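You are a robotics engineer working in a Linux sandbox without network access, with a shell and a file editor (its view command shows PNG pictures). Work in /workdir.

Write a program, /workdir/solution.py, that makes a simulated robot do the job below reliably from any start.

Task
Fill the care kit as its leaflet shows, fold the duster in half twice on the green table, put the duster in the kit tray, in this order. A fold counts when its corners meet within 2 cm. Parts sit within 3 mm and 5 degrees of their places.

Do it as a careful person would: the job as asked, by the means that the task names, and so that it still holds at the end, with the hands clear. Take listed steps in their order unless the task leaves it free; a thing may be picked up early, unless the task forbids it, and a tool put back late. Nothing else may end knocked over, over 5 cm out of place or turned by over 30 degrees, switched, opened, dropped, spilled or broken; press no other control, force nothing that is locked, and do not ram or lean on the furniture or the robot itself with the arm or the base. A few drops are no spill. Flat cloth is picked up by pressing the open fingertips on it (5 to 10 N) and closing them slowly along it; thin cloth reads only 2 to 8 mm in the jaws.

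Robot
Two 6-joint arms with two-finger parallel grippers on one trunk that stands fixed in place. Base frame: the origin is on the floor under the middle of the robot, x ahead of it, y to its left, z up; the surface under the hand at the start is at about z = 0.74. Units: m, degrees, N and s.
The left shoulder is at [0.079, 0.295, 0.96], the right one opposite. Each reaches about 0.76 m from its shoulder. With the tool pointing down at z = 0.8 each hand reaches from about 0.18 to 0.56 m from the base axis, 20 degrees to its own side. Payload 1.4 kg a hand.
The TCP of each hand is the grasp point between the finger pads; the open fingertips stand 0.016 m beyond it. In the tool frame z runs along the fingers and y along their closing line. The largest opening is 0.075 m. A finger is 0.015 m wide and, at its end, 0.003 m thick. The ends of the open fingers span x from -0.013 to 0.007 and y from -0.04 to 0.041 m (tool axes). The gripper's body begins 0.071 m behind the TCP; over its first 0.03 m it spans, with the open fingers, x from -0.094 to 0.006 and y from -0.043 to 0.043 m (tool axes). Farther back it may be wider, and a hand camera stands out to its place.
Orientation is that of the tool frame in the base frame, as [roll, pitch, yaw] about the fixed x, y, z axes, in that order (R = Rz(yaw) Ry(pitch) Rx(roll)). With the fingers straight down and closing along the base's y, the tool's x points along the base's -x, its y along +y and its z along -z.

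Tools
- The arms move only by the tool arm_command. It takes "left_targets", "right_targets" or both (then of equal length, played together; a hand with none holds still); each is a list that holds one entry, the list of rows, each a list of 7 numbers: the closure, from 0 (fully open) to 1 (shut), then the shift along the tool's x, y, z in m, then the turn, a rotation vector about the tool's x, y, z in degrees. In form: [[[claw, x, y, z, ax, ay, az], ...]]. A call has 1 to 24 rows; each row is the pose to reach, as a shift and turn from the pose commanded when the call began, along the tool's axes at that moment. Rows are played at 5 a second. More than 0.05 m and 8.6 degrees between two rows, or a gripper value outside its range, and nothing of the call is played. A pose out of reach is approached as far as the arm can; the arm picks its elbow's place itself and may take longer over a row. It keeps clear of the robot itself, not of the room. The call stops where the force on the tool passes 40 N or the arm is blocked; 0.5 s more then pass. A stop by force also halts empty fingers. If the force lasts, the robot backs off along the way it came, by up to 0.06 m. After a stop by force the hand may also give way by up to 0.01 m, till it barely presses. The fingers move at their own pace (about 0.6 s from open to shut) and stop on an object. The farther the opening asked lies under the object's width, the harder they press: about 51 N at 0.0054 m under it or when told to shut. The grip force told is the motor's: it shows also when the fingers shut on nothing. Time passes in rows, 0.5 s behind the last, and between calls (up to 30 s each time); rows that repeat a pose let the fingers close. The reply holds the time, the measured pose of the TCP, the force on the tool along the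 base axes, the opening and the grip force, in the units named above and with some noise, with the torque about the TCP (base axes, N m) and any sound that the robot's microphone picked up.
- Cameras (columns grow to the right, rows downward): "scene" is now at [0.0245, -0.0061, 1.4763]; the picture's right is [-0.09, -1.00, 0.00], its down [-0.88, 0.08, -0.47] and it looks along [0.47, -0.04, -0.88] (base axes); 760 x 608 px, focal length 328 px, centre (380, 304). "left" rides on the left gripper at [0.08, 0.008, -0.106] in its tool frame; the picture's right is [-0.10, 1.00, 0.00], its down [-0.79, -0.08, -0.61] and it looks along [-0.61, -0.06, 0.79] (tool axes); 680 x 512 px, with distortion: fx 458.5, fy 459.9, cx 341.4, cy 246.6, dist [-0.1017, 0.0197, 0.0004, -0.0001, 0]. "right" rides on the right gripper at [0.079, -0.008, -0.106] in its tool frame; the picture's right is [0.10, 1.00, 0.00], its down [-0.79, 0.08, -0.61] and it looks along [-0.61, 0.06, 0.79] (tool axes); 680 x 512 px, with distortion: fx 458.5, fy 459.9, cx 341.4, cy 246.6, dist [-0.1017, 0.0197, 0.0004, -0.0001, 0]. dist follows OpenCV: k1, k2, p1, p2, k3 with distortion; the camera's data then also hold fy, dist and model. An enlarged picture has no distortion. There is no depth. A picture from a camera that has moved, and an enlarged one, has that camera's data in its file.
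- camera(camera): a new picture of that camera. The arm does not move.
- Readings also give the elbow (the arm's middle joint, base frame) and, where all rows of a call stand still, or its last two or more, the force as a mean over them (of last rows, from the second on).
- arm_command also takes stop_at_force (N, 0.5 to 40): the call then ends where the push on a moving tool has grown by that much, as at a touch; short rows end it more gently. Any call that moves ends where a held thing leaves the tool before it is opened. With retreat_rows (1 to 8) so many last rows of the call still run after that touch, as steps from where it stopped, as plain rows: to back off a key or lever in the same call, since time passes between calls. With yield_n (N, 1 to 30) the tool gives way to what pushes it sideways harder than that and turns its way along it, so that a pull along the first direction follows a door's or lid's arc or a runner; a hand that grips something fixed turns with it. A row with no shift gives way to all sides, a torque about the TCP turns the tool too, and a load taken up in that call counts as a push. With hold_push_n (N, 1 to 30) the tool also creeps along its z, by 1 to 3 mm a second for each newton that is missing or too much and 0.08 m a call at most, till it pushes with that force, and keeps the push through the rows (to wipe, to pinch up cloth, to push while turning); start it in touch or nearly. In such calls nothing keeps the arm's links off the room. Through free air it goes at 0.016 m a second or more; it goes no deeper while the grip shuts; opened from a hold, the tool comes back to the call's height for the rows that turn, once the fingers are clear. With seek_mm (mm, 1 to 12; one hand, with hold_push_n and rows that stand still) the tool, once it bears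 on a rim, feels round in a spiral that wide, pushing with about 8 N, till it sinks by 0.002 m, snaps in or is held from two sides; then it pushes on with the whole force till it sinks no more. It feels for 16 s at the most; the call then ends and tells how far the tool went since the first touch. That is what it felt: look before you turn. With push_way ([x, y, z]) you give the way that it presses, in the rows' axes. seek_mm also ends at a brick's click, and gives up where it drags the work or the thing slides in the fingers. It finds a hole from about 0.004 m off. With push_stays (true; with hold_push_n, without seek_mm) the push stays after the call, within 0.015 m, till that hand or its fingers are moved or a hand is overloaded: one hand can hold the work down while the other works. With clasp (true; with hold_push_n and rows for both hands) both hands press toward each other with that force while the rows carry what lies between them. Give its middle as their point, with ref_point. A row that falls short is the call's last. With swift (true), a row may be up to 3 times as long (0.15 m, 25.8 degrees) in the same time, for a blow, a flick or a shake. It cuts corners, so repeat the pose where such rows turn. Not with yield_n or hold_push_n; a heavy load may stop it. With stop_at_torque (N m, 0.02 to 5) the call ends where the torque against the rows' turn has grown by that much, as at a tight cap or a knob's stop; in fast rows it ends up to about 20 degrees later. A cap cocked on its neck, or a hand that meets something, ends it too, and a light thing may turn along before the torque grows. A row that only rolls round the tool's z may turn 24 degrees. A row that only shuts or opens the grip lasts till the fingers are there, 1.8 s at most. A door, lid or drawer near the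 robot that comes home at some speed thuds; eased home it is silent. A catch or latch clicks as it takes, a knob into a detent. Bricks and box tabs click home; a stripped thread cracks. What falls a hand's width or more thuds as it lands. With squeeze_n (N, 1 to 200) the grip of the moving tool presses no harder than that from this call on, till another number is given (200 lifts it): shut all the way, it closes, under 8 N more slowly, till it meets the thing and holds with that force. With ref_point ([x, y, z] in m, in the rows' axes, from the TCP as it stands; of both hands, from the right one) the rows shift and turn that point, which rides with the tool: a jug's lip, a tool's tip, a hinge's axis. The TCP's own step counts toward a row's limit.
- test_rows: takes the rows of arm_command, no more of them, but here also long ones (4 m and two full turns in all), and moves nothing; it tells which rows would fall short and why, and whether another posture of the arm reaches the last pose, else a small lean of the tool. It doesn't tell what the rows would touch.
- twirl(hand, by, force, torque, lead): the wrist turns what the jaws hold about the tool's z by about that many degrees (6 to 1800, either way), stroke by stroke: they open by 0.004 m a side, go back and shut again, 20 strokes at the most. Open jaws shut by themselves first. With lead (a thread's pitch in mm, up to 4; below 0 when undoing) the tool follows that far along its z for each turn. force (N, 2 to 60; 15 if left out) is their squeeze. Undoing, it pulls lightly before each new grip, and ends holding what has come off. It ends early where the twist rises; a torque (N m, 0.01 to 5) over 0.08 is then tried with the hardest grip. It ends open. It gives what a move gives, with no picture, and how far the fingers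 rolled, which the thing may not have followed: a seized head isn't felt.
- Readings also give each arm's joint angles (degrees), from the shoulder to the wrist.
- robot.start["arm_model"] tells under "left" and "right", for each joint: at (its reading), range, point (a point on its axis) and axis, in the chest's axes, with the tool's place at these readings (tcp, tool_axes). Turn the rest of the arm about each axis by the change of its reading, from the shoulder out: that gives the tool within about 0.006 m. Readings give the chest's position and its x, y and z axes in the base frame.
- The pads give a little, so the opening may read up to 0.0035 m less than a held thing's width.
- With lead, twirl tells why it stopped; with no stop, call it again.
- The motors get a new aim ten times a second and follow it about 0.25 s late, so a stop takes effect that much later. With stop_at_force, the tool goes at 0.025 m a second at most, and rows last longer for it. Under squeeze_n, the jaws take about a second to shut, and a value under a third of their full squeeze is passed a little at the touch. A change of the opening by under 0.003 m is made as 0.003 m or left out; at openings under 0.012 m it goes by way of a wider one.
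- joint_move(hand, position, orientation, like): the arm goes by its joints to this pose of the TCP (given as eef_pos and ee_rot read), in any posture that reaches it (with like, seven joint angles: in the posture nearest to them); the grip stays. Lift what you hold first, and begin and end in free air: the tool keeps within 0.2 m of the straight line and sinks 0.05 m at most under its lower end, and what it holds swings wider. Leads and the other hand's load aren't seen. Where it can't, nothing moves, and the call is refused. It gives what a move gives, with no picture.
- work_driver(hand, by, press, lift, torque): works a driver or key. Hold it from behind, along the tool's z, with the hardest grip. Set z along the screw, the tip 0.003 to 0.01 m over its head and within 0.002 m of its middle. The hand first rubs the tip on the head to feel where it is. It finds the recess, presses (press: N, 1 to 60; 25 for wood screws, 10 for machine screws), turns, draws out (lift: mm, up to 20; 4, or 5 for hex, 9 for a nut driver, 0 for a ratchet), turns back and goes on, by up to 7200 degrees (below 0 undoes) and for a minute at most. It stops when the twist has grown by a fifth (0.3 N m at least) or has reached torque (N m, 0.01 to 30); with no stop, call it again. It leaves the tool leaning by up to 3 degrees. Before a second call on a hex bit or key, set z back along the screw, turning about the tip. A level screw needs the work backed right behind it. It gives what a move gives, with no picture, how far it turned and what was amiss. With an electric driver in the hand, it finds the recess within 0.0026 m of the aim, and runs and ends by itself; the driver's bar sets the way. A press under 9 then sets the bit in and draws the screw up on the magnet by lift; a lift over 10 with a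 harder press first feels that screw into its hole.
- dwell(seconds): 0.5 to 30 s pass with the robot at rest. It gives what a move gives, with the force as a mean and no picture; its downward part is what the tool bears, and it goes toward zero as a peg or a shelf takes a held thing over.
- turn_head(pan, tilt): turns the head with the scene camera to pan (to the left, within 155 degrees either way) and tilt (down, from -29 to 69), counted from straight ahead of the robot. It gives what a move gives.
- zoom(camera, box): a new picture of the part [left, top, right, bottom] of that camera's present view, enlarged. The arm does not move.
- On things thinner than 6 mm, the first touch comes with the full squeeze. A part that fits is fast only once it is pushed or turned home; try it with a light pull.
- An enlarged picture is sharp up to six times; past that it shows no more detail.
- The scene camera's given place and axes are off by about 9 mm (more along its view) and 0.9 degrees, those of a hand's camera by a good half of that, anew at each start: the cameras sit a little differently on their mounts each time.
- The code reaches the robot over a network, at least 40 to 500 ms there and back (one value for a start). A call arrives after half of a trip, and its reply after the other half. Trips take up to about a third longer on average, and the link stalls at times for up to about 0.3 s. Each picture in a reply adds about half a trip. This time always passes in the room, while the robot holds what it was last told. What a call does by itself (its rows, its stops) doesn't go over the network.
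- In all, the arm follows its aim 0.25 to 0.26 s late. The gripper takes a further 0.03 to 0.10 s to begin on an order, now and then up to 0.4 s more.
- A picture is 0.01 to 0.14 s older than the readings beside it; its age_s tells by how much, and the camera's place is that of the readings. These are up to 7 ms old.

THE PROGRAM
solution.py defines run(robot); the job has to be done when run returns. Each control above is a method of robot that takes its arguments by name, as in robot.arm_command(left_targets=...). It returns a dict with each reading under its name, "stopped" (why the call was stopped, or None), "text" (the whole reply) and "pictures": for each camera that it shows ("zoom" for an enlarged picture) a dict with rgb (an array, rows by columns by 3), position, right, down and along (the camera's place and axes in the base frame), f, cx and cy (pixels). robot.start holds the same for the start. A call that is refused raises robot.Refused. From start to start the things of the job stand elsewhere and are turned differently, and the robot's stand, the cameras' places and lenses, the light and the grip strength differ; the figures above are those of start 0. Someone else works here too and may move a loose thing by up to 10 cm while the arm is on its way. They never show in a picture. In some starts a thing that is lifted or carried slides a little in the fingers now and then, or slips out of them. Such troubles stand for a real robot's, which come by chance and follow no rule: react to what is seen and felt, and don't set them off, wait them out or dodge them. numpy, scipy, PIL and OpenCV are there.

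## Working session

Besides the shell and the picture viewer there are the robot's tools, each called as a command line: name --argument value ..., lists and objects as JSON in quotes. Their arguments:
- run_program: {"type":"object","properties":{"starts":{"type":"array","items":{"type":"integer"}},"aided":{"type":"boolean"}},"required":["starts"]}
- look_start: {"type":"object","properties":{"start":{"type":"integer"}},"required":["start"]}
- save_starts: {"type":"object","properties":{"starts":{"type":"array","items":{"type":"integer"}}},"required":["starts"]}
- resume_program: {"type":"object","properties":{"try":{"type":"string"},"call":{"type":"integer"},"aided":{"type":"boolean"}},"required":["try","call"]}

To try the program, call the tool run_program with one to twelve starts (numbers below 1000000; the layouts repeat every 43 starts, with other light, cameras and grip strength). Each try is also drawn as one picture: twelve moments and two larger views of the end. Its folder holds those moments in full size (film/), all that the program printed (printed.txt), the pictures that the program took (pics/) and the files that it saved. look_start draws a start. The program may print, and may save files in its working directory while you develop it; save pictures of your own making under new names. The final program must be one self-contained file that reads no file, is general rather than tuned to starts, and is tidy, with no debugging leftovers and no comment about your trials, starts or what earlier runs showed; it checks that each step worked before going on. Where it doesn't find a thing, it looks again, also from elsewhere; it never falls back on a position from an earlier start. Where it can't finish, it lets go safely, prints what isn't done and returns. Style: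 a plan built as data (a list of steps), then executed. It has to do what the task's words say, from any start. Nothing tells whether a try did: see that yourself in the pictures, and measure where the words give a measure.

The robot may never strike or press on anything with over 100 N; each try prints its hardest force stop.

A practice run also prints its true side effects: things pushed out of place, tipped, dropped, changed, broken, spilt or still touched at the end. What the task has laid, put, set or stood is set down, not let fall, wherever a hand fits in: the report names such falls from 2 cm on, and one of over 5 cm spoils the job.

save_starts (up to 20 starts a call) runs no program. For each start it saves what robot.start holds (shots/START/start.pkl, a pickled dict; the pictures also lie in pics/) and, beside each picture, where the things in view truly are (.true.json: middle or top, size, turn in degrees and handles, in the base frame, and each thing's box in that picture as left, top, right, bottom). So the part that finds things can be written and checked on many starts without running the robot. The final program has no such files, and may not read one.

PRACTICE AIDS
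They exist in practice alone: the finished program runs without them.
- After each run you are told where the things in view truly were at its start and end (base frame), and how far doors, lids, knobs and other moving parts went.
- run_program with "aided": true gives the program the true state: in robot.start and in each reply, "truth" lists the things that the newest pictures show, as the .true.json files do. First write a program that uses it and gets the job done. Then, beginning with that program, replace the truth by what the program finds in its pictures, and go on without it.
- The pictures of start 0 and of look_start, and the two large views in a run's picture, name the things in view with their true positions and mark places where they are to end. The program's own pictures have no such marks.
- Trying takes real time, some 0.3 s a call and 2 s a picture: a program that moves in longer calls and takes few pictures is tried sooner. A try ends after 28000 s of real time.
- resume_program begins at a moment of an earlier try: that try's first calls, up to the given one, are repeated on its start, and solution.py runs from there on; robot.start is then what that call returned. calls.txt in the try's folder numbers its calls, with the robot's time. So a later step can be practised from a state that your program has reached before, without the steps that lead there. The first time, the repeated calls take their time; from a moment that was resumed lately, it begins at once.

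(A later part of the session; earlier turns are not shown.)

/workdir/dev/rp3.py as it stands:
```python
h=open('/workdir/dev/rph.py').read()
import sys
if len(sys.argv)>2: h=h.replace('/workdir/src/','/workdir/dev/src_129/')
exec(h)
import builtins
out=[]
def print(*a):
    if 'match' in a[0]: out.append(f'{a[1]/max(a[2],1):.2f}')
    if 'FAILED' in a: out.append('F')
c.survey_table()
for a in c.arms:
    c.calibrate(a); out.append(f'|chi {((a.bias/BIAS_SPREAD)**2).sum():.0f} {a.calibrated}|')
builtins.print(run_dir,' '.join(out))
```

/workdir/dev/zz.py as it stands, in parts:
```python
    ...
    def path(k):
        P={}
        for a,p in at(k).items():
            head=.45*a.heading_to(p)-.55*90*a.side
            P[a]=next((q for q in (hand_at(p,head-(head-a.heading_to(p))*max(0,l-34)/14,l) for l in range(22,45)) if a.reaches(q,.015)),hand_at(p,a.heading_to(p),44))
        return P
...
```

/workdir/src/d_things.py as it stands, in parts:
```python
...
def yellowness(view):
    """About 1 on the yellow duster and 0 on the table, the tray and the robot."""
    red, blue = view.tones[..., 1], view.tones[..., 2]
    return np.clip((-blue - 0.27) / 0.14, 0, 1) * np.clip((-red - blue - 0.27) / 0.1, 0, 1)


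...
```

View /workdir/pics/m.png

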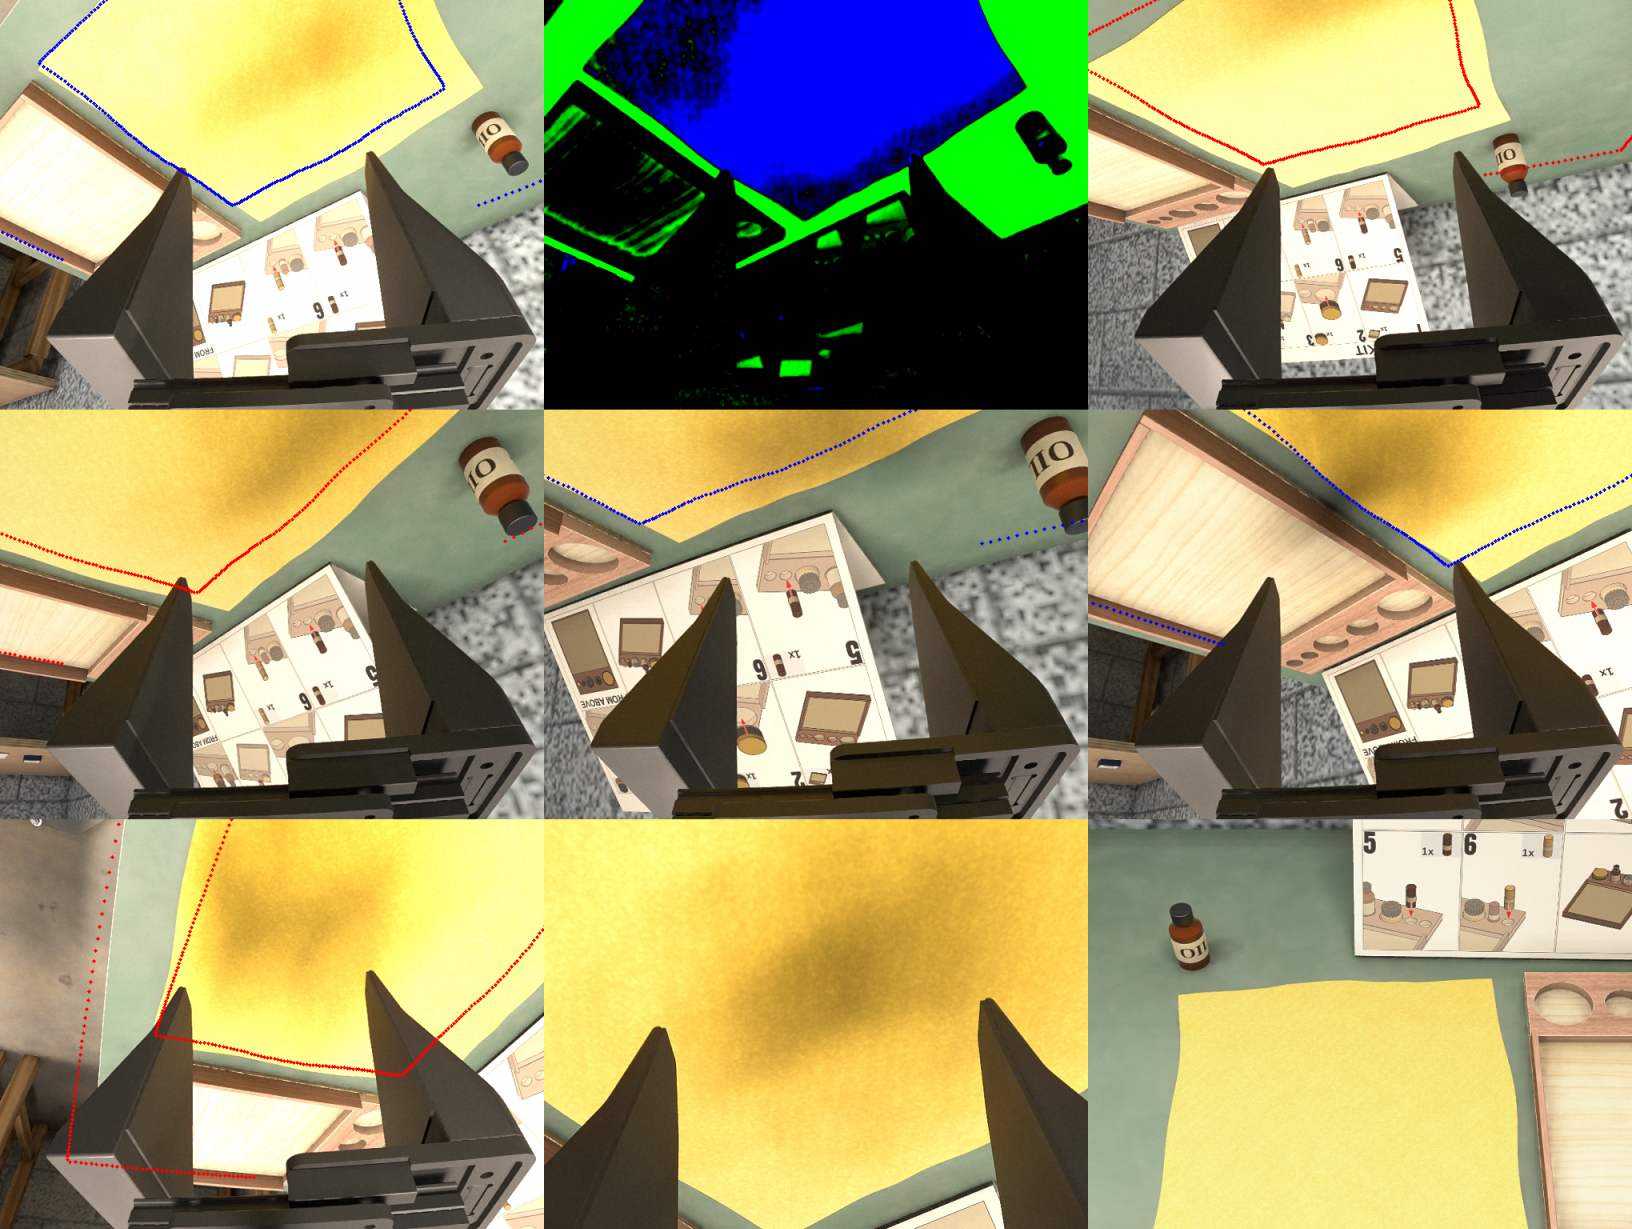

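```bash
cd /workdir && grep -n "yellowness" src/*.py; python3 - <<'EOF'
import cv2,glob,numpy as np,os
im=cv2.imread('runs/129_start232/pics/019_left.png')[...,::-1]
for n,(x,y) in dict(d1=(80,80),d2=(320,255),d3=(560,110),tray=(90,200),tray2=(150,260),table=(620,60),leaf=(300,300)).items(): print(n,im[y-3:y+4,x-3:x+4].mean((0,1)).round())
# brightest-blue of the duster in first hand pictures and head zooms
for r in sorted(glob.glob('runs/12[589]_start*')):
    o=[]
    for pat in ('011_zoom','*_left','*_right'):
        f=sorted(g for g in glob.glob(f'{r}/pics/{pat}.png') if '/000' not in g)
        if not f: continue
        im=cv2.GaussianBlur(cv2.imread(f[0])[...,::-1].astype(np.float32),(0,0),1.5)
        m=(im[...,1]>200)&(im[...,2]<.78*im[...,1])&(im[...,0]<im[...,1]*1.13)
        o.append(f"{pat}: clip {((im[...,1]>248)&m).sum()/max(m.sum(),1):.2f} B90 {np.percentile(im[...,2][m],90) if m.any() else 0:.0f}")
    print(os.path.basename(r),*o)
EOF
```

```text
src/d_things.py:27:def yellowness(view):
src/d_things.py:88:    mask = cv2.morphologyEx((yellowness(view) > 0.5).astype(np.uint8), cv2.MORPH_OPEN, np.ones((3, 3)))
src/d_things.py:154:    guide = (edges, colours) if rim is None else (rim, 100 * yellowness(view))
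src/g_cell.py:84:            rough = find_rectangle(wide, (1 - greenness(wide)) * (1 - yellowness(wide)), TRAY_SIZE, BLOCK_TOP, 44)
d1 [254. 254. 175.]
d2 [254. 254. 172.]
d3 [255. 254. 163.]
tray [254. 254. 244.]
tray2 [254. 254. 231.]
table [181. 199. 164.]
leaf [175. 177. 143.]
125_start132 011_zoom: clip 0.00 B90 106 *_left: clip 0.16 B90 115 *_right: clip 0.03 B90 118
125_start134 011_zoom: clip 0.00 B90 113 *_left: clip 0.01 B90 134 *_right: clip 0.00 B90 116
125_start142 011_zoom: clip 0.00 B90 115 *_left: clip 0.00 B90 117 *_right: clip 0.00 B90 127
125_start145 011_zoom: clip 0.00 B90 120 *_left: clip 0.13 B90 120 *_right: clip 0.00 B90 131
125_start160 011_zoom: clip 0.00 B90 97 *_left: clip 0.00 B90 104 *_right: clip 0.00 B90 166
125_start171 011_zoom: clip 0.33 B90 133 *_left: clip 0.00 B90 111 *_right: clip 0.41 B90 143
128_start208 011_zoom: clip 0.00 B90 129 *_left: clip 0.02 B90 118 *_right: clip 0.00 B90 129
128_start214 011_zoom: clip 0.00 B90 101 *_left: clip 0.00 B90 128 *_right: clip 0.00 B90 109
128_start220 011_zoom: clip 0.00 B90 101 *_left: clip 0.39 B90 128 *_right: clip 0.00 B90 108
128_start228 011_zoom: clip 0.00 B90 135 *_left: clip 0.00 B90 134 *_right: clip 0.05 B90 140
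128_start229 011_zoom: clip 0.00 B90 107 *_left: clip 0.28 B90 142 *_right: clip 0.00 B90 153
128_start231 011_zoom: clip 0.00 B90 124 *_left: clip 0.00 B90 112 *_right: clip 0.00 B90 127
129_start225 011_zoom: clip 0.00 B90 111 *_left: clip 0.00 B90 113 *_right: clip 0.00 B90 122
129_start232 011_zoom: clip 0.00 B90 140 *_left: clip 0.80 B90 174 *_right: clip 0.00 B90 127
129_start242 011_zoom: clip 0.00 B90 100 *_left: clip 0.00 B90 122 *_right: clip 0.00 B90 103
129_start251 011_zoom: clip 0.00 B90 182 *_left: clip 0.00 B90 109 *_right: clip 0.00 B90 0
129_start257 011_zoom: clip 0.00 B90 103 *_left: clip 0.00 B90 100 *_right: clip 0.00 B90 111
129_start271 011_zoom: clip 0.00 B90 100 *_left: clip 0.00 B90 116 *_right: clip 0.00 B90 153
```

```bash
cd /workdir && python3 - <<'EOF'
p='src/d_things.py'; s=open(p).read()
s=s.replace('''    """About 1 on the yellow duster and 0 on the table, the tray and the robot."""
    red, blue = view.tones[..., 1], view.tones[..., 2]
    return np.clip((-blue - 0.27) / 0.14, 0, 1) * np.clip((-red - blue - 0.27) / 0.1, 0, 1)''','''    """About 1 on the yellow duster, even where it is washed out, and 0 on the table, the tray and the robot."""
    red, blue = view.tones[..., 1], view.tones[..., 2]
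    washed_out = np.clip((view.smooth[..., 1] - 242) / 6, 0, 1) * np.clip((202 - view.smooth[..., 2]) / 16, 0, 1)
    return np.maximum(washed_out, np.clip((-blue - 0.27) / 0.14, 0, 1) * np.clip((-red - blue - 0.27) / 0.1, 0, 1))''')
open(p,'w').write(s)
EOF
time (ls runs | grep -E '^(125|128|129)_' | xargs -P2 -I{} sh -c 'OMP_NUM_THREADS=1 python3 dev/rp3.py {} 2>&1 | tail -1'); python3 dev/rp.py 129_start232 2>&1 | tail -12; cat src/i_cloth.py
```

```text
125_start134 0.97 1.00 0.95 1.00 1.00 1.00 1.00 |chi 11 True| 0.96 0.98 0.93 0.95 0.97 0.98 1.00 |chi 13 True|
125_start132 0.99 1.00 0.92 0.99 1.00 1.00 1.00 |chi 10 True| 0.93 0.97 0.92 0.97 0.97 0.97 1.00 |chi 15 True|
125_start145 0.90 1.00 1.00 1.00 1.00 1.00 0.89 |chi 11 True| 0.95 0.99 0.93 0.97 0.99 0.98 0.91 |chi 8 True|
125_start142 0.97 0.99 0.99 0.95 1.00 1.00 1.00 |chi 10 True| 0.97 0.96 0.95 0.97 0.97 0.95 0.98 |chi 9 True|
125_start160 0.96 1.00 0.92 1.00 1.00 1.00 1.00 |chi 15 True| 0.95 0.98 0.96 0.98 0.99 0.93 0.98 |chi 13 True|
125_start171 0.96 0.99 0.99 0.99 1.00 1.00 1.00 |chi 9 True| 0.91 0.97 0.93 0.96 0.93 0.93 0.95 |chi 17 True|
128_start208 0.96 1.00 1.00 1.00 1.00 1.00 1.00 |chi 14 True| 0.98 0.98 0.94 0.98 0.98 0.99 1.00 |chi 11 True|
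128_start214 0.99 1.00 1.00 0.93 1.00 1.00 1.00 |chi 9 True| 0.95 0.97 0.97 0.94 0.89 0.90 0.97 |chi 8 True|
128_start220 1.00 1.00 0.92 1.00 0.99 1.00 1.00 |chi 11 True| 0.98 0.96 0.93 0.97 0.97 0.96 0.99 |chi 11 True|
128_start228 0.95 0.99 0.98 0.96 1.00 1.00 0.95 |chi 7 True| 0.97 0.95 0.95 0.98 0.99 0.97 0.95 |chi 6 True|
128_start229 0.98 0.97 0.99 1.00 1.00 1.00 1.00 |chi 24 True| 0.95 0.93 0.93 0.95 0.95 0.89 0.97 |chi 9 True|
128_start231 0.98 1.00 1.00 1.00 1.00 1.00 0.89 |chi 10 True| 0.95 0.99 0.93 0.97 0.99 0.96 0.93 |chi 11 True|
129_start225 1.00 1.00 0.98 0.93 1.00 1.00 1.00 |chi 9 True| 0.96 0.93 0.96 0.98 0.96 0.96 1.00 |chi 5 True|
129_start232 0.95 0.99 0.93 1.00 1.00 1.00 0.89 |chi 15 True| 0.96 0.97 0.94 0.97 0.95 0.97 0.87 |chi 12 True|
129_start242 0.95 0.99 0.94 1.00 0.97 0.98 0.94 |chi 9 True| 0.93 0.99 1.00 0.99 0.94 0.94 0.88 |chi 9 True|
129_start251 0.96 1.00 1.00 1.00 1.00 1.00 1.00 |chi 13 True| 0.99 0.96 0.93 0.98 0.97 0.98 1.00 |chi 13 True|
129_start257 1.00 0.99 0.99 1.00 0.99 1.00 1.00 |chi 10 True| 0.94 0.96 0.97 0.95 0.95 0.98 0.98 |chi 9 True|
129_start271 0.92 0.99 0.99 0.93 1.00 1.00 0.97 |chi 7 True| 0.95 0.96 0.94 0.96 0.98 0.98 0.96 |chi 9 True|
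   match 129 140
   learn left [-0.1, -2.3, 0.2] [-0.1, -0.3, 0.2]
/workdir/runs/129_start232/pics/088_left
   find polish tin [396.7, 344.7, 740.0] 0.88 0.69
[396.7, 344.7, 740.0]
tones [[[ 4.503028    0.19243932 -0.6070236 ]]] green [[[0.]]] cast {'scene': array([ 0.04863798, -0.04159081]), 'left': array([ 0.0513035 , -0.05922306]), 'right': array([ 0.02368557, -0.06062019])}
   match 69 77
   learn left [-0.9, -0.8, -0.1] [-0.2, -0.5, 0.1]
/workdir/runs/129_start232/pics/092_left
   find polish tin [396.7, 344.8, 740.0] 0.94 0.64
[396.7, 344.8, 740.0]
tones [[[ 4.2495666   0.13949415 -0.5906292 ]]] green [[[0.]]] cast {'scene': array([ 0.04863798, -0.04159081]), 'left': array([ 0.0513035 , -0.05922306]), 'right': array([ 0.02368557, -0.06062019])}

# ---------------------------------------------------------------- handling cloth

TIP = np.array([0.005, 0.0, 0.016])
AHEAD, LEFT = np.eye(3)[:2]

# A pinch: the opening and the push that it begins with, and the opening at which the push is eased. At an edge also:
# how far outside it one finger stands, how much higher the other, down to which opening that step is kept,
# and by what share of the closing the hand moves in.
Pinch = namedtuple("Pinch", "opening force ease_at outside rise level_to advance", defaults=[0.0, 0.0, 0.0, 0.03, 0.0])


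def toward(degrees):
    return about_z(degrees)[:, 0]


def hand_at(tip, heading, lean, tilt=0.0):
    """The pose with the fingertips at a place. Tilt swings the tips to the left of the heading."""
    return placing(TIP, tip, turned(toward(heading) * np.radians(tilt)) @ attitude(heading, lean))


def roomiest(cell, arm, poses):
    """Of poses in order of preference, the first that leaves room for the hand and its arm, else the best."""
    best = -np.inf, None
    for pose in poses:
        room = min(room_for(arm, pose), clearance(cell, pose.outward(HAND)))
        best = max(best, (room, pose), key=lambda option: option[0])
        if room > 0.006:
            break
    if best[0] < 0.006: print('   tight', mm(best[0])) #D
    if best[0] < -0.012:
        raise Trouble(f"the duster lies where the {arm.name} hand has no room")
    return best[1]


def level_hand(cell, arm, tip, heading, lean, turns=0):
    """A pose with a level closing line, as near to this heading and lean as there is room for."""
    options = sorted((more + 1.3 * abs(turn), more, turn) for more in range(0, 39 - lean, 3) for turn in range(-turns, turns + 1, 5))
    return roomiest(cell, arm, (hand_at(tip, heading + turn, lean + more) for _, more, turn in options))


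def facing(cell, middle, across, half, lean, tilt):
    """Both hands facing each other, their tips swung ahead by as near to the tilt as each has room for."""
    swings = sorted(range(-45, 46, 3), key=lambda swing: abs(swing - tilt))
    return {arm: roomiest(cell, arm, (hand_at(middle + across * half * arm.side, bearing(-across * arm.side), lean, swing * arm.side)
                                      for swing in swings)) for arm in cell.arms}


def follow(cell, way, step):
    if not cell.move({arm: [poses[arm] for poses in way] for arm in way[0]}, step, limp=True):
        raise Trouble(f"a hand was stopped: {cell.stopped}")


def press(cell, rows, force):
    down = np.mean([arm.reading.axes.T @ -UP for arm in rows], 0)
    if not cell.play(rows, limp=True, hold_push_n=force, push_way=down.tolist()):
        raise Trouble(f"a hand was stopped: {cell.stopped}")


def edge_pose(cell, arm, edge, inward, heading, lean, grip):
    """The pose to pinch all layers at a point of an edge: one finger stands on the table outside it, the other on the cloth."""
    tip = at_height(edge + inward * (grip.opening / 2 - grip.outside), TABLE_Z + grip.rise / 2)
    return level_hand(cell, arm, tip, heading, lean).turned_about(tip, turned(np.cross(inward, UP) * grip.rise / grip.opening))


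def hover(cell, poses, opening):
    """Brings the fingertips from anywhere to a little above their poses, and sees that the duster is still there."""
    cell.grip(list(poses), opening)
    for arm, pose in poses.items():
        cell.travel(arm, arm.drawn_in(pose.shifted(-pose.axes[:, 2] * 0.06)))
    follow(cell, [{arm: pose.shifted(UP * 0.028) for arm, pose in poses.items()}], 0.012)
    points, tangents = cell.rim
    view = cell.from_head(points.mean(0), 0.27)
    bare = sample(greenness(view), view.project(points + np.cross(UP, tangents) * 0.008)[None]).mean()
    print('   bare', round(float(bare), 3)) #D
    if bare > 0.12:
        raise Trouble("the duster is no longer where it was")


def touch(cell, poses):
    low = {arm: pose.shifted(UP * 0.005) for arm, pose in poses.items()}
    follow(cell, [{arm: pose.shifted(UP * 0.015) for arm, pose in low.items()}, low], 0.012)
    cell.settle(low)


def bear_down(cell, arms, force):
    """Lowers the hands by small steps until each of them presses with a force."""
    for count in range(24):
        missing = {arm: force - arm.force[2] for arm in arms if abs(force - arm.force[2]) > 1.5}
        if not missing:
            print('   bore', count, [a.force.round().tolist() for a in arms]) #D
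            return
        cell.play({arm: [(arm.reading.shifted(-UP * 0.00017 * newtons), arm.opening)] for arm, newtons in missing.items()})
    raise Trouble("the fingertips did not come to press on the duster")


def pinch(cell, poses, grip, inward=np.zeros(3), outward=np.zeros(3)):
    """Presses the open fingertips on the cloth and closes them slowly along it.

    At an edge the hands move in as they close, so the finger on the cloth drags little, and they keep the other on the table.
    """
    def row(arm, width):
        closed = grip.opening - width
        turn = turned(np.cross(inward, UP) * grip.rise * (1 / max(width, grip.level_to) - 1 / grip.opening))
        shift = inward * grip.advance * closed + outward * arm.side * min(1.0, 2 * closed / grip.opening)
        return arm.reading.turned_about(arm.reading.outward(TIP), turn).shifted(shift + UP * 0.003 * (width < grip.ease_at)), width

    touch(cell, poses)
    bear_down(cell, poses, grip.force)
    openings = np.r_[np.linspace(grip.opening, 0, int(grip.opening / 0.0036) + 1)[1:], 0.0, 0.0]
    cell.play({arm: [row(arm, width) for width in openings] for arm in poses}, limp=True)
    print('   pinch', [(ints(a.pose.outward(TIP) - p.outward(TIP)), mm(a.width), round(a.squeeze), round(a.force[2])) for a, p in poses.items()]) #D


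def holds_cloth(arm):
    return 0.001 < arm.width < 0.014


def check_hold(arms):
    for arm in arms:
        if not holds_cloth(arm):
            raise Trouble(f"the duster is not in the {arm.name} hand")


def let_go(cell, arms, opening, way):
    """Opens a little, and takes the fingers off the cloth along the given shifts."""
    cell.grip(arms, opening, int(opening / 0.005), limp=True)
    follow(cell, [{arm: arm.drawn_in(arm.pose.shifted(shift - arm.pose.axes[:, 2] * back)) for arm in arms} for back, shift in way], 0.008)


def withdraw(cell, arms):
    """Takes empty hands up, apart and aside."""
    apart = unit(flat(cell.left.pose.at - cell.right.pose.at)) * 0.03 + LEFT * 0.05
    follow(cell, [{arm: arm.drawn_in(arm.pose.shifted(UP * 0.03 + apart * arm.side * (len(arms) - 1))) for arm in arms}], 0.03)
    cell.park_both()


def slide(cell, way, opening):
    """Presses fingertips lightly on the cloth and takes them along a way, which all its layers follow."""
    hover(cell, way[0], opening)
    touch(cell, way[0])
    press(cell, {arm: [(arm.reading, opening)] * 7 for arm in way[0]}, 3)
    sunk_by = {arm: UP * (arm.pose.outward(TIP) - pose.outward(TIP)) for arm, pose in way[0].items()}
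    press(cell, cell.rows_through({arm: [poses[arm].shifted(shift) for poses in way[1:] + way[-1:] * 2]
                                   for arm, shift in sunk_by.items()}, 0.03, 7.8), 3)
    follow(cell, [{arm: arm.pose.shifted(UP * 0.04) for arm in sunk_by}], 0.01)
    withdraw(cell, list(sunk_by))


def lie_of_duster(cell):
    """The duster as last seen: its corners, its middle, the way across it to the left and the way along it."""
    corners = duster_corners(cell.rim)
    across = unit(flat(corners[0] + corners[3] - corners[1] - corners[2]))
    along = unit(flat(corners[2] + corners[3] - corners[0] - corners[1]))
    return corners, at_height(corners.mean(0), TABLE_Z), across, along


def has_shape(cell, length, width):
    """Whether the duster was last seen to fill a rectangle of these shares of its side."""
    outline = (cell.rim[0][:, :2] * 1000).astype(np.float32)
    sides = np.sort(cv2.minAreaRect(outline)[1])[::-1]
    excess = sides / 1000 - np.array([length, width]) * DUSTER_SIDE
    print('   shape', length, width, ints(excess), round(cv2.contourArea(outline) / sides.prod(), 2)) #D
    return np.abs(excess).max() < 0.03 and cv2.contourArea(outline) > 0.84 * sides.prod()


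def rim_point(cell, at, inward):
    """Where a line through a point enters the duster's outline."""
    points = cell.rim[0] - at
    return at_height(at + inward * (points[np.abs(points @ np.cross(UP, inward)) < 0.01] @ inward).min(), TABLE_Z)


def glance(cell, arm):
    """Looks with a hand's camera. Returns a function that tells of spots on the table: 1 duster, 0 bare, NaN hidden."""
    def cover(spots):
        pixels = view.project(spots)
        return np.where(view.shows(pixels), sample(image, pixels)[..., 0], np.nan)

    view = cell.from_hand(arm)
    view = view.placed(*arm.camera(view, arm.bias))
    warm = np.maximum(np.clip((view.tones[..., 1] - view.tones[..., 2] - 0.15) / 0.1, 0, 1), view.smooth[..., 0] > 250)
    image = np.where(arm.free_of_hand(view) > 0.5, warm, np.nan).astype(np.float32)
    return cover


def grid(at, first, first_range, second, second_range, pitch=0.001):
    a, b = (np.arange(*span, pitch) for span in (first_range, second_range))
    return at_height(at, DUSTER_Z) + a[:, None, None] * first + b[:, None] * second


def edge_seen(cover, near, inward, reach=0.025):
    """Where a line through a point is seen to enter the duster, or None."""
    spots = grid(near, inward, (-reach, reach), np.cross(UP, inward), (-0.002, 0.0021), 0.0005)
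    shown = cover(spots).mean(1)
    steps = np.flatnonzero((shown[:-1] < 0.5) & (shown[1:] >= 0.5))
    return spots[steps[0]:steps[0] + 2].mean((0, 1)) if len(steps) else None


def corner_seen(cover, near, first, second, reach):
    """The duster's corner that points between two directions."""
    spots = grid(near, first, (-reach, reach), second, (-reach, reach))
    spots = spots[largest_patch(cover(spots) > 0.5)]
    if len(spots) > 100:
        corner = spots[(spots @ (first + second)).argmax()]
        if cover(grid(corner, first, (0.003, 0.006), second, (0.003, 0.006))).mean() < 0.2:
            return corner
    raise Trouble("the duster's corner was not seen")
real	0m23.284s
user	0m41.036s
sys	0m3.476s
```

```bash
cd /workdir && cat src/j_fold.py
```

```text
# ---------------------------------------------------------------- folding and stowing the duster

MIDDLE_PINCH = Pinch(0.045, 8, ease_at=0.017)
END_PINCH = Pinch(0.046, 10, outside=0.006, rise=0.0014, level_to=0.046, advance=0.3)
STACK_PINCH = Pinch(0.058, 10, outside=0.006, rise=0.0035)
END_LEAN, LAYING_TILT = 28, -25
HEM, HEM_HEIGHT, CARRYING_HEIGHT = 0.029, 0.028, 0.06
OPEN, STRIP, SQUARE = (1, 1), (1, 0.5), (0.5, 0.5)
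COMPARTMENT, COMPARTMENT_SIZE = np.array([-0.041, 0.0, TRAY_FLOOR]), np.array([0.222, 0.224])


def expect(cell, shape):
    if not has_shape(cell, *shape):
        raise Trouble("the duster does not lie as this step needs it")


def is_folded(cell, shape):
    cell.survey_duster()
    return has_shape(cell, *shape)


def take_middle(cell, poses):
    """Pinches up one ridge between both hands."""
    hover(cell, poses, MIDDLE_PINCH.opening)
    for force in (8, 9, 10):
        pinch(cell, poses, MIDDLE_PINCH._replace(force=force))
        poses = {arm: pose for arm, pose in poses.items() if not holds_cloth(arm)}
        if not poses:
            return
        follow(cell, [{arm: arm.pose.shifted(UP * 0.02) for arm in poses}], 0.01)
        cell.grip(list(poses), MIDDLE_PINCH.opening)
    raise Trouble("the fingers did not catch the duster")


def fold_across(cell):
    """Lifts the duster by its middle line until both halves hang, and lays them down toward the robot."""
    def hands(at, tilt, line=LEFT):
        return facing(cell, at, line, half, 16, tilt)

    expect(cell, OPEN)
    corners, middle, across, along = lie_of_duster(cell)
    middle, half = middle - along * 0.001, norm(corners[0] + corners[3] - corners[1] - corners[2]) / 4 - 0.023
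    end = np.array([np.clip(0.35, cell.table[0] - 0.258, cell.table[0] - 0.178), max(0.0, cell.table[1] + 0.045), TABLE_Z + 0.008])
    top = at_height(end + AHEAD * 0.21, TABLE_Z + 0.175)
    take_middle(cell, {arm: level_hand(cell, arm, middle + across * half * arm.side, bearing(-across * arm.side), 16, 35)
                       for arm in cell.arms})
    half = norm(cell.left.pose.outward(TIP) - cell.right.pose.outward(TIP)) / 2 + 0.001
    follow(cell, [{arm: arm.pose.shifted(UP * 0.03) for arm in cell.arms},
                  hands(at_height(middle * 0.7 + top * 0.3, top[2]), 0, across), hands(top, 12)], 0.02)
    check_hold(cell.arms)
    follow(cell, [hands((top + end) / 2 + (0.01, 0, -0.008), 18), hands(end + (0.02, 0, 0.006), 30), hands(end, 30)], 0.012)
    let_go(cell, cell.arms, 0.022, [(0.012, AHEAD * -0.003), (0.05, AHEAD * -0.006)])
    withdraw(cell, cell.arms)


def strip_lie(cell):
    """The strip's middle and the bearing of its length, and the place that it is folded at."""
    corners, middle, across, along = lie_of_duster(cell)
    turn = bearing(along if norm(corners[3] - corners[0]) > norm(corners[1] - corners[0]) else -across)
    return middle, turn, np.array([max(0.398, cell.table[0] - 0.105), max(0.0, cell.table[1] + 0.025), TABLE_Z])


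def runs_ahead(cell):
    cell.survey_duster()
    middle, turn, goal = strip_lie(cell)
    print('   strip', ints(middle - goal), round(turn)) #D
    return abs(turn) < 12 and norm(middle - goal) < 0.04


def turn_strip(cell):
    """Turns the folded strip with two fingertips until it runs away from the robot, its open side to the left."""
    def hand(arm, share):
        tip = middle + (goal - middle) * (min(1.0, 1.5 * share), np.clip(2 * share - 1, 0, 1), 0.0)
        tip = tip + far_side * arm.side * toward(turn * (1 - share) + 15 * far_side) * (0.1 + 0.002 * share)
        straight = arm.heading_to(tip)
        heading = 0.45 * straight - 0.55 * 90 * arm.side
        poses = [hand_at(tip, np.interp(lean, (34, 48), (heading, straight)), lean) for lean in range(22, 45)]
        return next((pose for pose in poses if arm.reaches(pose, 0.015)), hand_at(tip, straight, 44))

    expect(cell, STRIP)
    middle, turn, goal = strip_lie(cell)
    far_side = (cell.left if abs(turn) < 40 and goal[1] > 0.03 else cell.right).side
    shares = np.linspace(0, 1, 5 + int(max(abs(turn) / 5, norm(goal - middle) / 0.008)))
    slide(cell, [{arm: hand(arm, share) for arm in cell.arms} for share in shares], 0.0)


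def take_near_end(cell, corners, along, across):
    """Pinches both layers at both near corners of the strip. Returns how far the open corner stands out beside the left hand."""
    def poses_for(arms):
        return {arm: edge_pose(cell, arm, edges[arm], along, bearing(-across * arm.side), END_LEAN, grip) for arm in arms}

    def caught(arm):
        left_behind = glance(cell, arm)(grid(edges[arm], along, (0.003, 0.016), across, (-0.008, 0.008))) > 0.5
        print('   left behind', arm.name, round(left_behind.mean(), 2), ints(arm.pose.outward(TIP) - edges[arm])); tag(cell, f'{arm.name}lift{len(V.setdefault("n", []))}') #D
        return holds_cloth(arm) and left_behind.mean() < 0.2

    corner, grip = corners[0], END_PINCH
    grip = grip._replace(**V.get('end', {})) #D
    edges = {cell.left: rim_point(cell, corner - across * 0.014, along), cell.right: rim_point(cell, corners[1] + across * 0.009, along)}
    hover(cell, poses_for(cell.arms), grip.opening)
    empty = cell.arms
    for _ in range(3):
        for arm in empty:
            cover = glance(cell, arm)
            tag(cell, f'{arm.name}hover{len(V.setdefault("n", []))}') #D
            if arm is cell.left:
                corner = corner_seen(cover, corner, -along, across, 0.03)
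            edge = edge_seen(cover, corner - across * 0.014 if arm is cell.left else edges[arm], along)
            print('   edge', arm.name, edge is not None and ints(edge - edges[arm]), 'corner', ints(corner - corners[0])) #D
            edges[arm] = edges[arm] if edge is None else edge
        pinch(cell, poses_for(empty), grip, along, across * 0.005)
        D = cloth(cell, 'pinched', corner + along * .16, .25); print('  pinched far', ints((D[2] - D[1])[:2]), 'moved', ints((D[1] - corners[3])[:2])) #D
        low = {arm: arm.pose.shifted(UP * 0.004) for arm in cell.arms}
        ahead = max(0.024 - (pose.outward(TIP) - edges[arm]) @ along for arm, pose in low.items())
        follow(cell, [{arm: pose.shifted(UP * 0.022 + along * max(ahead, 0.004)) for arm, pose in low.items()}], 0.008)
        empty = [arm for arm in cell.arms if not caught(arm)]
        D = cloth(cell, 'lifted', corner, .1); print('  held', rel(D[NEAR], cell.left.pose.outward(TIP), along, across), 'far', ints((D[2] - D[1])[:2])); V['n'].append(1) #D
        if not empty:
            return (corner - cell.left.pose.outward(TIP)) @ across
        follow(cell, [low], 0.008)
        grip = grip._replace(rise=grip.rise + 0.0005)
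        let_go(cell, empty, grip.opening, [(0.0, UP * 0.025)])
    raise Trouble("the fingers did not catch both layers of the duster")


def far_end(cell, near, along, across):
    """The strip's far open corner and the way along its far edge to the left, as the left hand's camera sees them."""
    cover = glance(cell, cell.left)
    corner = corner_seen(cover, near, along, across, 0.06)
    points = [edge_seen(cover, corner - across * way, -along) for way in np.arange(0.01, 0.125, 0.005)]
    points = np.array([point - corner for point in points if point is not None])
    print('   far edge points', len(points)); tag(cell, 'far') #D
    if len(points) < 8:
        return corner, across
    skew, offset = stats.theilslopes(points @ along, points @ across)[:2]
    return corner + along * offset, unit(across + along * np.clip(skew, -0.1, 0.1))


def fold_lengthwise(cell):
    """Lays the strip's near end over on its far end.

    The pinch leaves the hem standing up. So the hands take it anew by its faces, bend it back, and lay it down again.
    """
    def hands(ahead, height, tilt):
        return facing(cell, end + along * ahead + UP * height, across, half, END_LEAN, tilt)

    expect(cell, STRIP)
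    corners, _, _, along = lie_of_duster(cell)
    across = np.cross(UP, along)
    beside = take_near_end(cell, corners, along, across)
    left, right = (at_height(arm.pose.outward(TIP), TABLE_Z) for arm in cell.arms)
    start, half = (left + right) / 2, (left - right) @ across / 2
    end = start + along * (max(0.378, cell.table[0] - 0.143, min(cell.table[0] - 0.121, 0.43)) - start[0]) / along[0]
    back = (start - end) @ along
    follow(cell, [hands((back - 0.125) / 2, 0.095, 10), hands(-0.125, 0.17, 12)], 0.015)
    follow(cell, [hands(-0.1, 0.135, 5), hands(-0.07, 0.075, LAYING_TILT * 0.7), hands(-0.04, 0.03, LAYING_TILT),
                  hands(-0.015, 0.016, LAYING_TILT), hands(0.0, 0.012, LAYING_TILT)], 0.012)

    cell.grip(cell.arms, 0.026, 4, limp=True)
    cell.left.opening = cell.right.opening = 0.044
    follow(cell, [hands(0.011, 0.014, LAYING_TILT / 2), hands(0.018, 0.014, 0)], 0.005)
    cell.settle(hands(0.018, 0.008, 0), 0.001, 2)
    cell.grip(cell.arms, 0.0, 8, limp=True)
    cell.grip(cell.arms, 0.0, limp=True)
    check_hold([cell.left])
    corner, far_edge = far_end(cell, end + along * 0.06 + across * (half + 0.015), along, across)
    D = cloth(cell, 'regrip', end, .13); print('  regrip', mm([a.width for a in cell.arms]), 'held', rel(D[NEAR], cell.left.pose.outward(TIP), along, across), 'beside', mm(beside), 'far', rel(D[FAR], end + across * half, along, across)) #D
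    end = at_height(corner - along * 0.06 - across * (half + beside), TABLE_Z)
    follow(cell, [hands(0.008, 0.03, 0), hands(-0.028, 0.035, LAYING_TILT * 0.4), hands(-0.047, 0.022, LAYING_TILT),
                  hands(-0.047, 0.01, LAYING_TILT)], 0.008)
    follow(cell, [hands(-0.047, 0.04, LAYING_TILT / 2), hands(-0.005, 0.042, 0)], 0.012)

    with suppress(Trouble):
        corner, far_edge = far_end(cell, corner, along, across)
    D = cloth(cell, 'look', end, .13); print('  look', rel(D[FAR], end + across * half, along, across), 'seen', rel(corner[None], end + across * half, along, across), 'skew', round(bearing(far_edge) - bearing(across), 1)) #D
    across, along = far_edge, np.cross(far_edge, UP)
    end = at_height(corner - along * HEM - across * (half + beside - 0.01), TABLE_Z)
    end = end + across * (V.get('pre', .01) - .01) #D
    laid = hands(0.0, HEM_HEIGHT, LAYING_TILT)
    follow(cell, [hands(-0.025, HEM_HEIGHT + 0.014, LAYING_TILT / 2), hands(-0.01, HEM_HEIGHT + 0.006, LAYING_TILT), laid], 0.01)
    cell.settle(laid, 0.0015, 2)
    D = cloth(cell, 'relaid', end, .13); glance(cell, cell.left); tag(cell, 'relaidh'); print('  relaid', rel(D, at_height(cell.left.pose.outward(TIP), TABLE_Z), along, across), 'tip', ints(cell.left.pose.outward(TIP) - end - across * half), 'tilt', round(np.degrees(np.arcsin(cell.left.pose.axes[2, 1])))) #D
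    let_go(cell, cell.arms, 0.036, [(0.0, UP * 0.03 + along * 0.006)])
    withdraw(cell, cell.arms)


def take_square(cell, arm):
    """Pinches all four layers at the folded duster's closed right side. Returns the hand's axes and the way along that side."""
    corners, _, across, _ = lie_of_duster(cell)
    middle = corners.mean(0) #D
    along = np.cross(across, UP)
    edge = rim_point(cell, corners[1] + along * 0.08, across)
    edge = rim_point(cell, corners[1] + along * V.get('off', .08), across) #D
    grip = STACK_PINCH
    grip = grip._replace(**V.get('stack', {})) #D
    pose = edge_pose(cell, arm, edge, across, bearing(along), 4, grip)
    print('   lean', round(np.degrees(np.arcsin(pose.axes[2, 0]))), ints(edge - middle), round(bearing(along))) #D
    hover(cell, {arm: pose}, grip.opening)
    pinch(cell, {arm: pose}, grip, across)
    state(cell, 'nipped', middle, .13); cell.picture('right', (150, 100, 530, 386)); tag(cell, 'side') #D
    follow(cell, [{arm: arm.drawn_in(arm.pose.shifted(UP * 0.03))}], 0.008)
    left_behind = glance(cell, arm)(grid(edge, across, (0.004, 0.016), along, (0.0, 0.02))) > 0.5
    tag(cell, 'nip'); print('   nip', round(left_behind.mean(), 2), mm(arm.width), round(arm.squeeze)) #D
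    check_hold([arm])
    if arm.width < 0.0024 and left_behind.mean() > 0.3:
        raise Trouble("the fingers did not catch all layers of the duster")
    return pose.axes, along


def draw_into_tray(cell, arm):
    """Takes the folded duster by its closed right side and draws it low over the tray's wall."""
    def hand(at, height, left):
        return {arm: arm.drawn_in(placing(TIP, at + UP * height + tray.axes[:, 1] * left, turn @ axes))}

    expect(cell, SQUARE)
    tray, (axes, along) = level_pose(cell.tray), take_square(cell, arm)
    turn = about_z(bearing(tray.axes[:, 0]) - bearing(along))
    CARRYING_HEIGHT = V.get('H', .06) #D
    start, goal = at_height(arm.pose.outward(TIP), TABLE_Z), tray.outward(COMPARTMENT + (0.0, -0.064, 0.0))
    follow(cell, [hand(start, CARRYING_HEIGHT * 0.8, -0.01), hand(start, CARRYING_HEIGHT, -0.03),
                  hand(goal, CARRYING_HEIGHT - 0.005, CARRYING_HEIGHT)], 0.008)
    state(cell, 'across', tray.outward(COMPARTMENT + LEFT * .07), .17) #D
    follow(cell, [hand(goal, height, 0.007 + 0.8 * height) for height in (0.035, 0.016, 0.008)], 0.008)
    let_go(cell, [arm], 0.04, [(0.012, np.zeros(3)), (0.05, np.zeros(3))])
    withdraw(cell, [arm])


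def slide_square(cell, goal):
    middle = at_height(lie_of_duster(cell)[1], goal[2])
    arm = cell.left if middle[1] + goal[1] > 0 else cell.right
    farthest = max(middle, goal, key=lambda at: norm(at - arm.base))
    pose = level_hand(cell, arm, farthest + UP * 0.004, arm.heading_to(farthest), 4).shifted(middle - farthest)
    slide(cell, [{arm: pose.shifted((goal - middle) * share)} for share in np.linspace(0, 1, 10)], 0.05)


def stow(cell):
    """Brings the folded duster into the tray. It is first slid nearer if the hand could not stand upright at its side.

    Where it already lies in the tray, but over a wall, it is slid to the middle.
    """
    middle, inside = lie_of_duster(cell)[1], level_pose(cell.tray).outward(COMPARTMENT)
    beside = at_height(level_pose(cell.tray).outward(COMPARTMENT + (-0.022, TRAY_SIZE[1] / 2 + 0.115, 0.0)), TABLE_Z)
    if norm(inside - middle) < 0.09:
        slide_square(cell, inside)
    elif norm(beside - middle) > 0.02 and not cell.right.reaches(hand_at(middle - LEFT * 0.058, 0, 4), 0.012):
        print('   slide', ints(beside - middle)) #D
        slide_square(cell, beside)
    else:
        draw_into_tray(cell, cell.right)


def is_stowed(cell):
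    cell.survey_tray()
    folded = is_folded(cell, SQUARE)
    outline = (level_pose(cell.tray).inward(cell.rim[0]) - COMPARTMENT)[:, :2]
    print('   in tray', ints(outline.min(0)), ints(outline.max(0))) #D
    return folded and (np.abs(outline - (0.006, -0.006)) < COMPARTMENT_SIZE / 2 + 0.002).all()


def open_margin(cell):
    """At the duster's open corner: a point of its left side, the way inward, and how far in the top sheet begins."""
    corners = duster_corners(cell.rim)
    along = unit(flat(corners[3] - corners[0]))
    inward = np.cross(along, UP)
    near, far = (rim_point(cell, corners[3] - along * back, inward) for back in (0.045, 0.012))
    edge = at_height(0.75 * far + 0.25 * near, corners[3][2])
    return edge, inward, darkest_line(cell.from_head(edge, 0.17), edge, unit(near - far), inward)


def corners_meet(cell):
    cell.survey_duster()
    margin = open_margin(cell)[2]
    print('   margin', mm(margin)) #D
    return margin < V.get('ok', .014) #D
    return margin < 0.014


def even_out(cell):
    """Pins the lower layers with one finger where they stand out, and draws the top sheet up to it with the other."""
    arm, (edge, inward, margin) = cell.right, open_margin(cell)
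    stroke, beyond = min(margin - 0.004, 0.02), 0.013
    opening = stroke + beyond
    tip = at_height(edge + inward * (margin + beyond - opening / 2), TRAY_FLOOR + 0.002)
    pose = level_hand(cell, arm, tip, bearing(inward) + 90, 4).turned_about(tip, turned(np.cross(inward, UP) * 0.003 / opening))
    pose = level_hand(cell, arm, tip, bearing(inward) + 90, 4).turned_about(tip, turned(np.cross(inward, UP) * V.get('rise', .003) / opening)) #D
    hover(cell, {arm: pose}, opening)
    touch(cell, {arm: pose})
    bear_down(cell, [arm], 6)
    k = len(V.setdefault('e', [])); V['e'].append(1); cell.picture('right', (150, 100, 530, 386)); tag(cell, f'pinned{k}') #D
    drawn = np.r_[np.linspace(0, stroke, max(2, int(stroke / 0.0032) + 1))[1:], stroke]
    cell.play({arm: [(arm.reading.shifted(-inward * way * 0.6), opening - way) for way in drawn]}, limp=True)
    cell.picture('right', (150, 100, 530, 386)); tag(cell, f'drawn{k}'); state(cell, f'drawnS{k}', edge + inward * .08, .17); print('   tip', ints(arm.pose.outward(TIP) - tip), mm(arm.width), round(arm.force[2])) #D
    follow(cell, [{arm: arm.pose.shifted(UP * 0.035)}], 0.008)
    withdraw(cell, [arm])
    state(cell, f'even{k}', edge + inward * .08, .17) #D
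```

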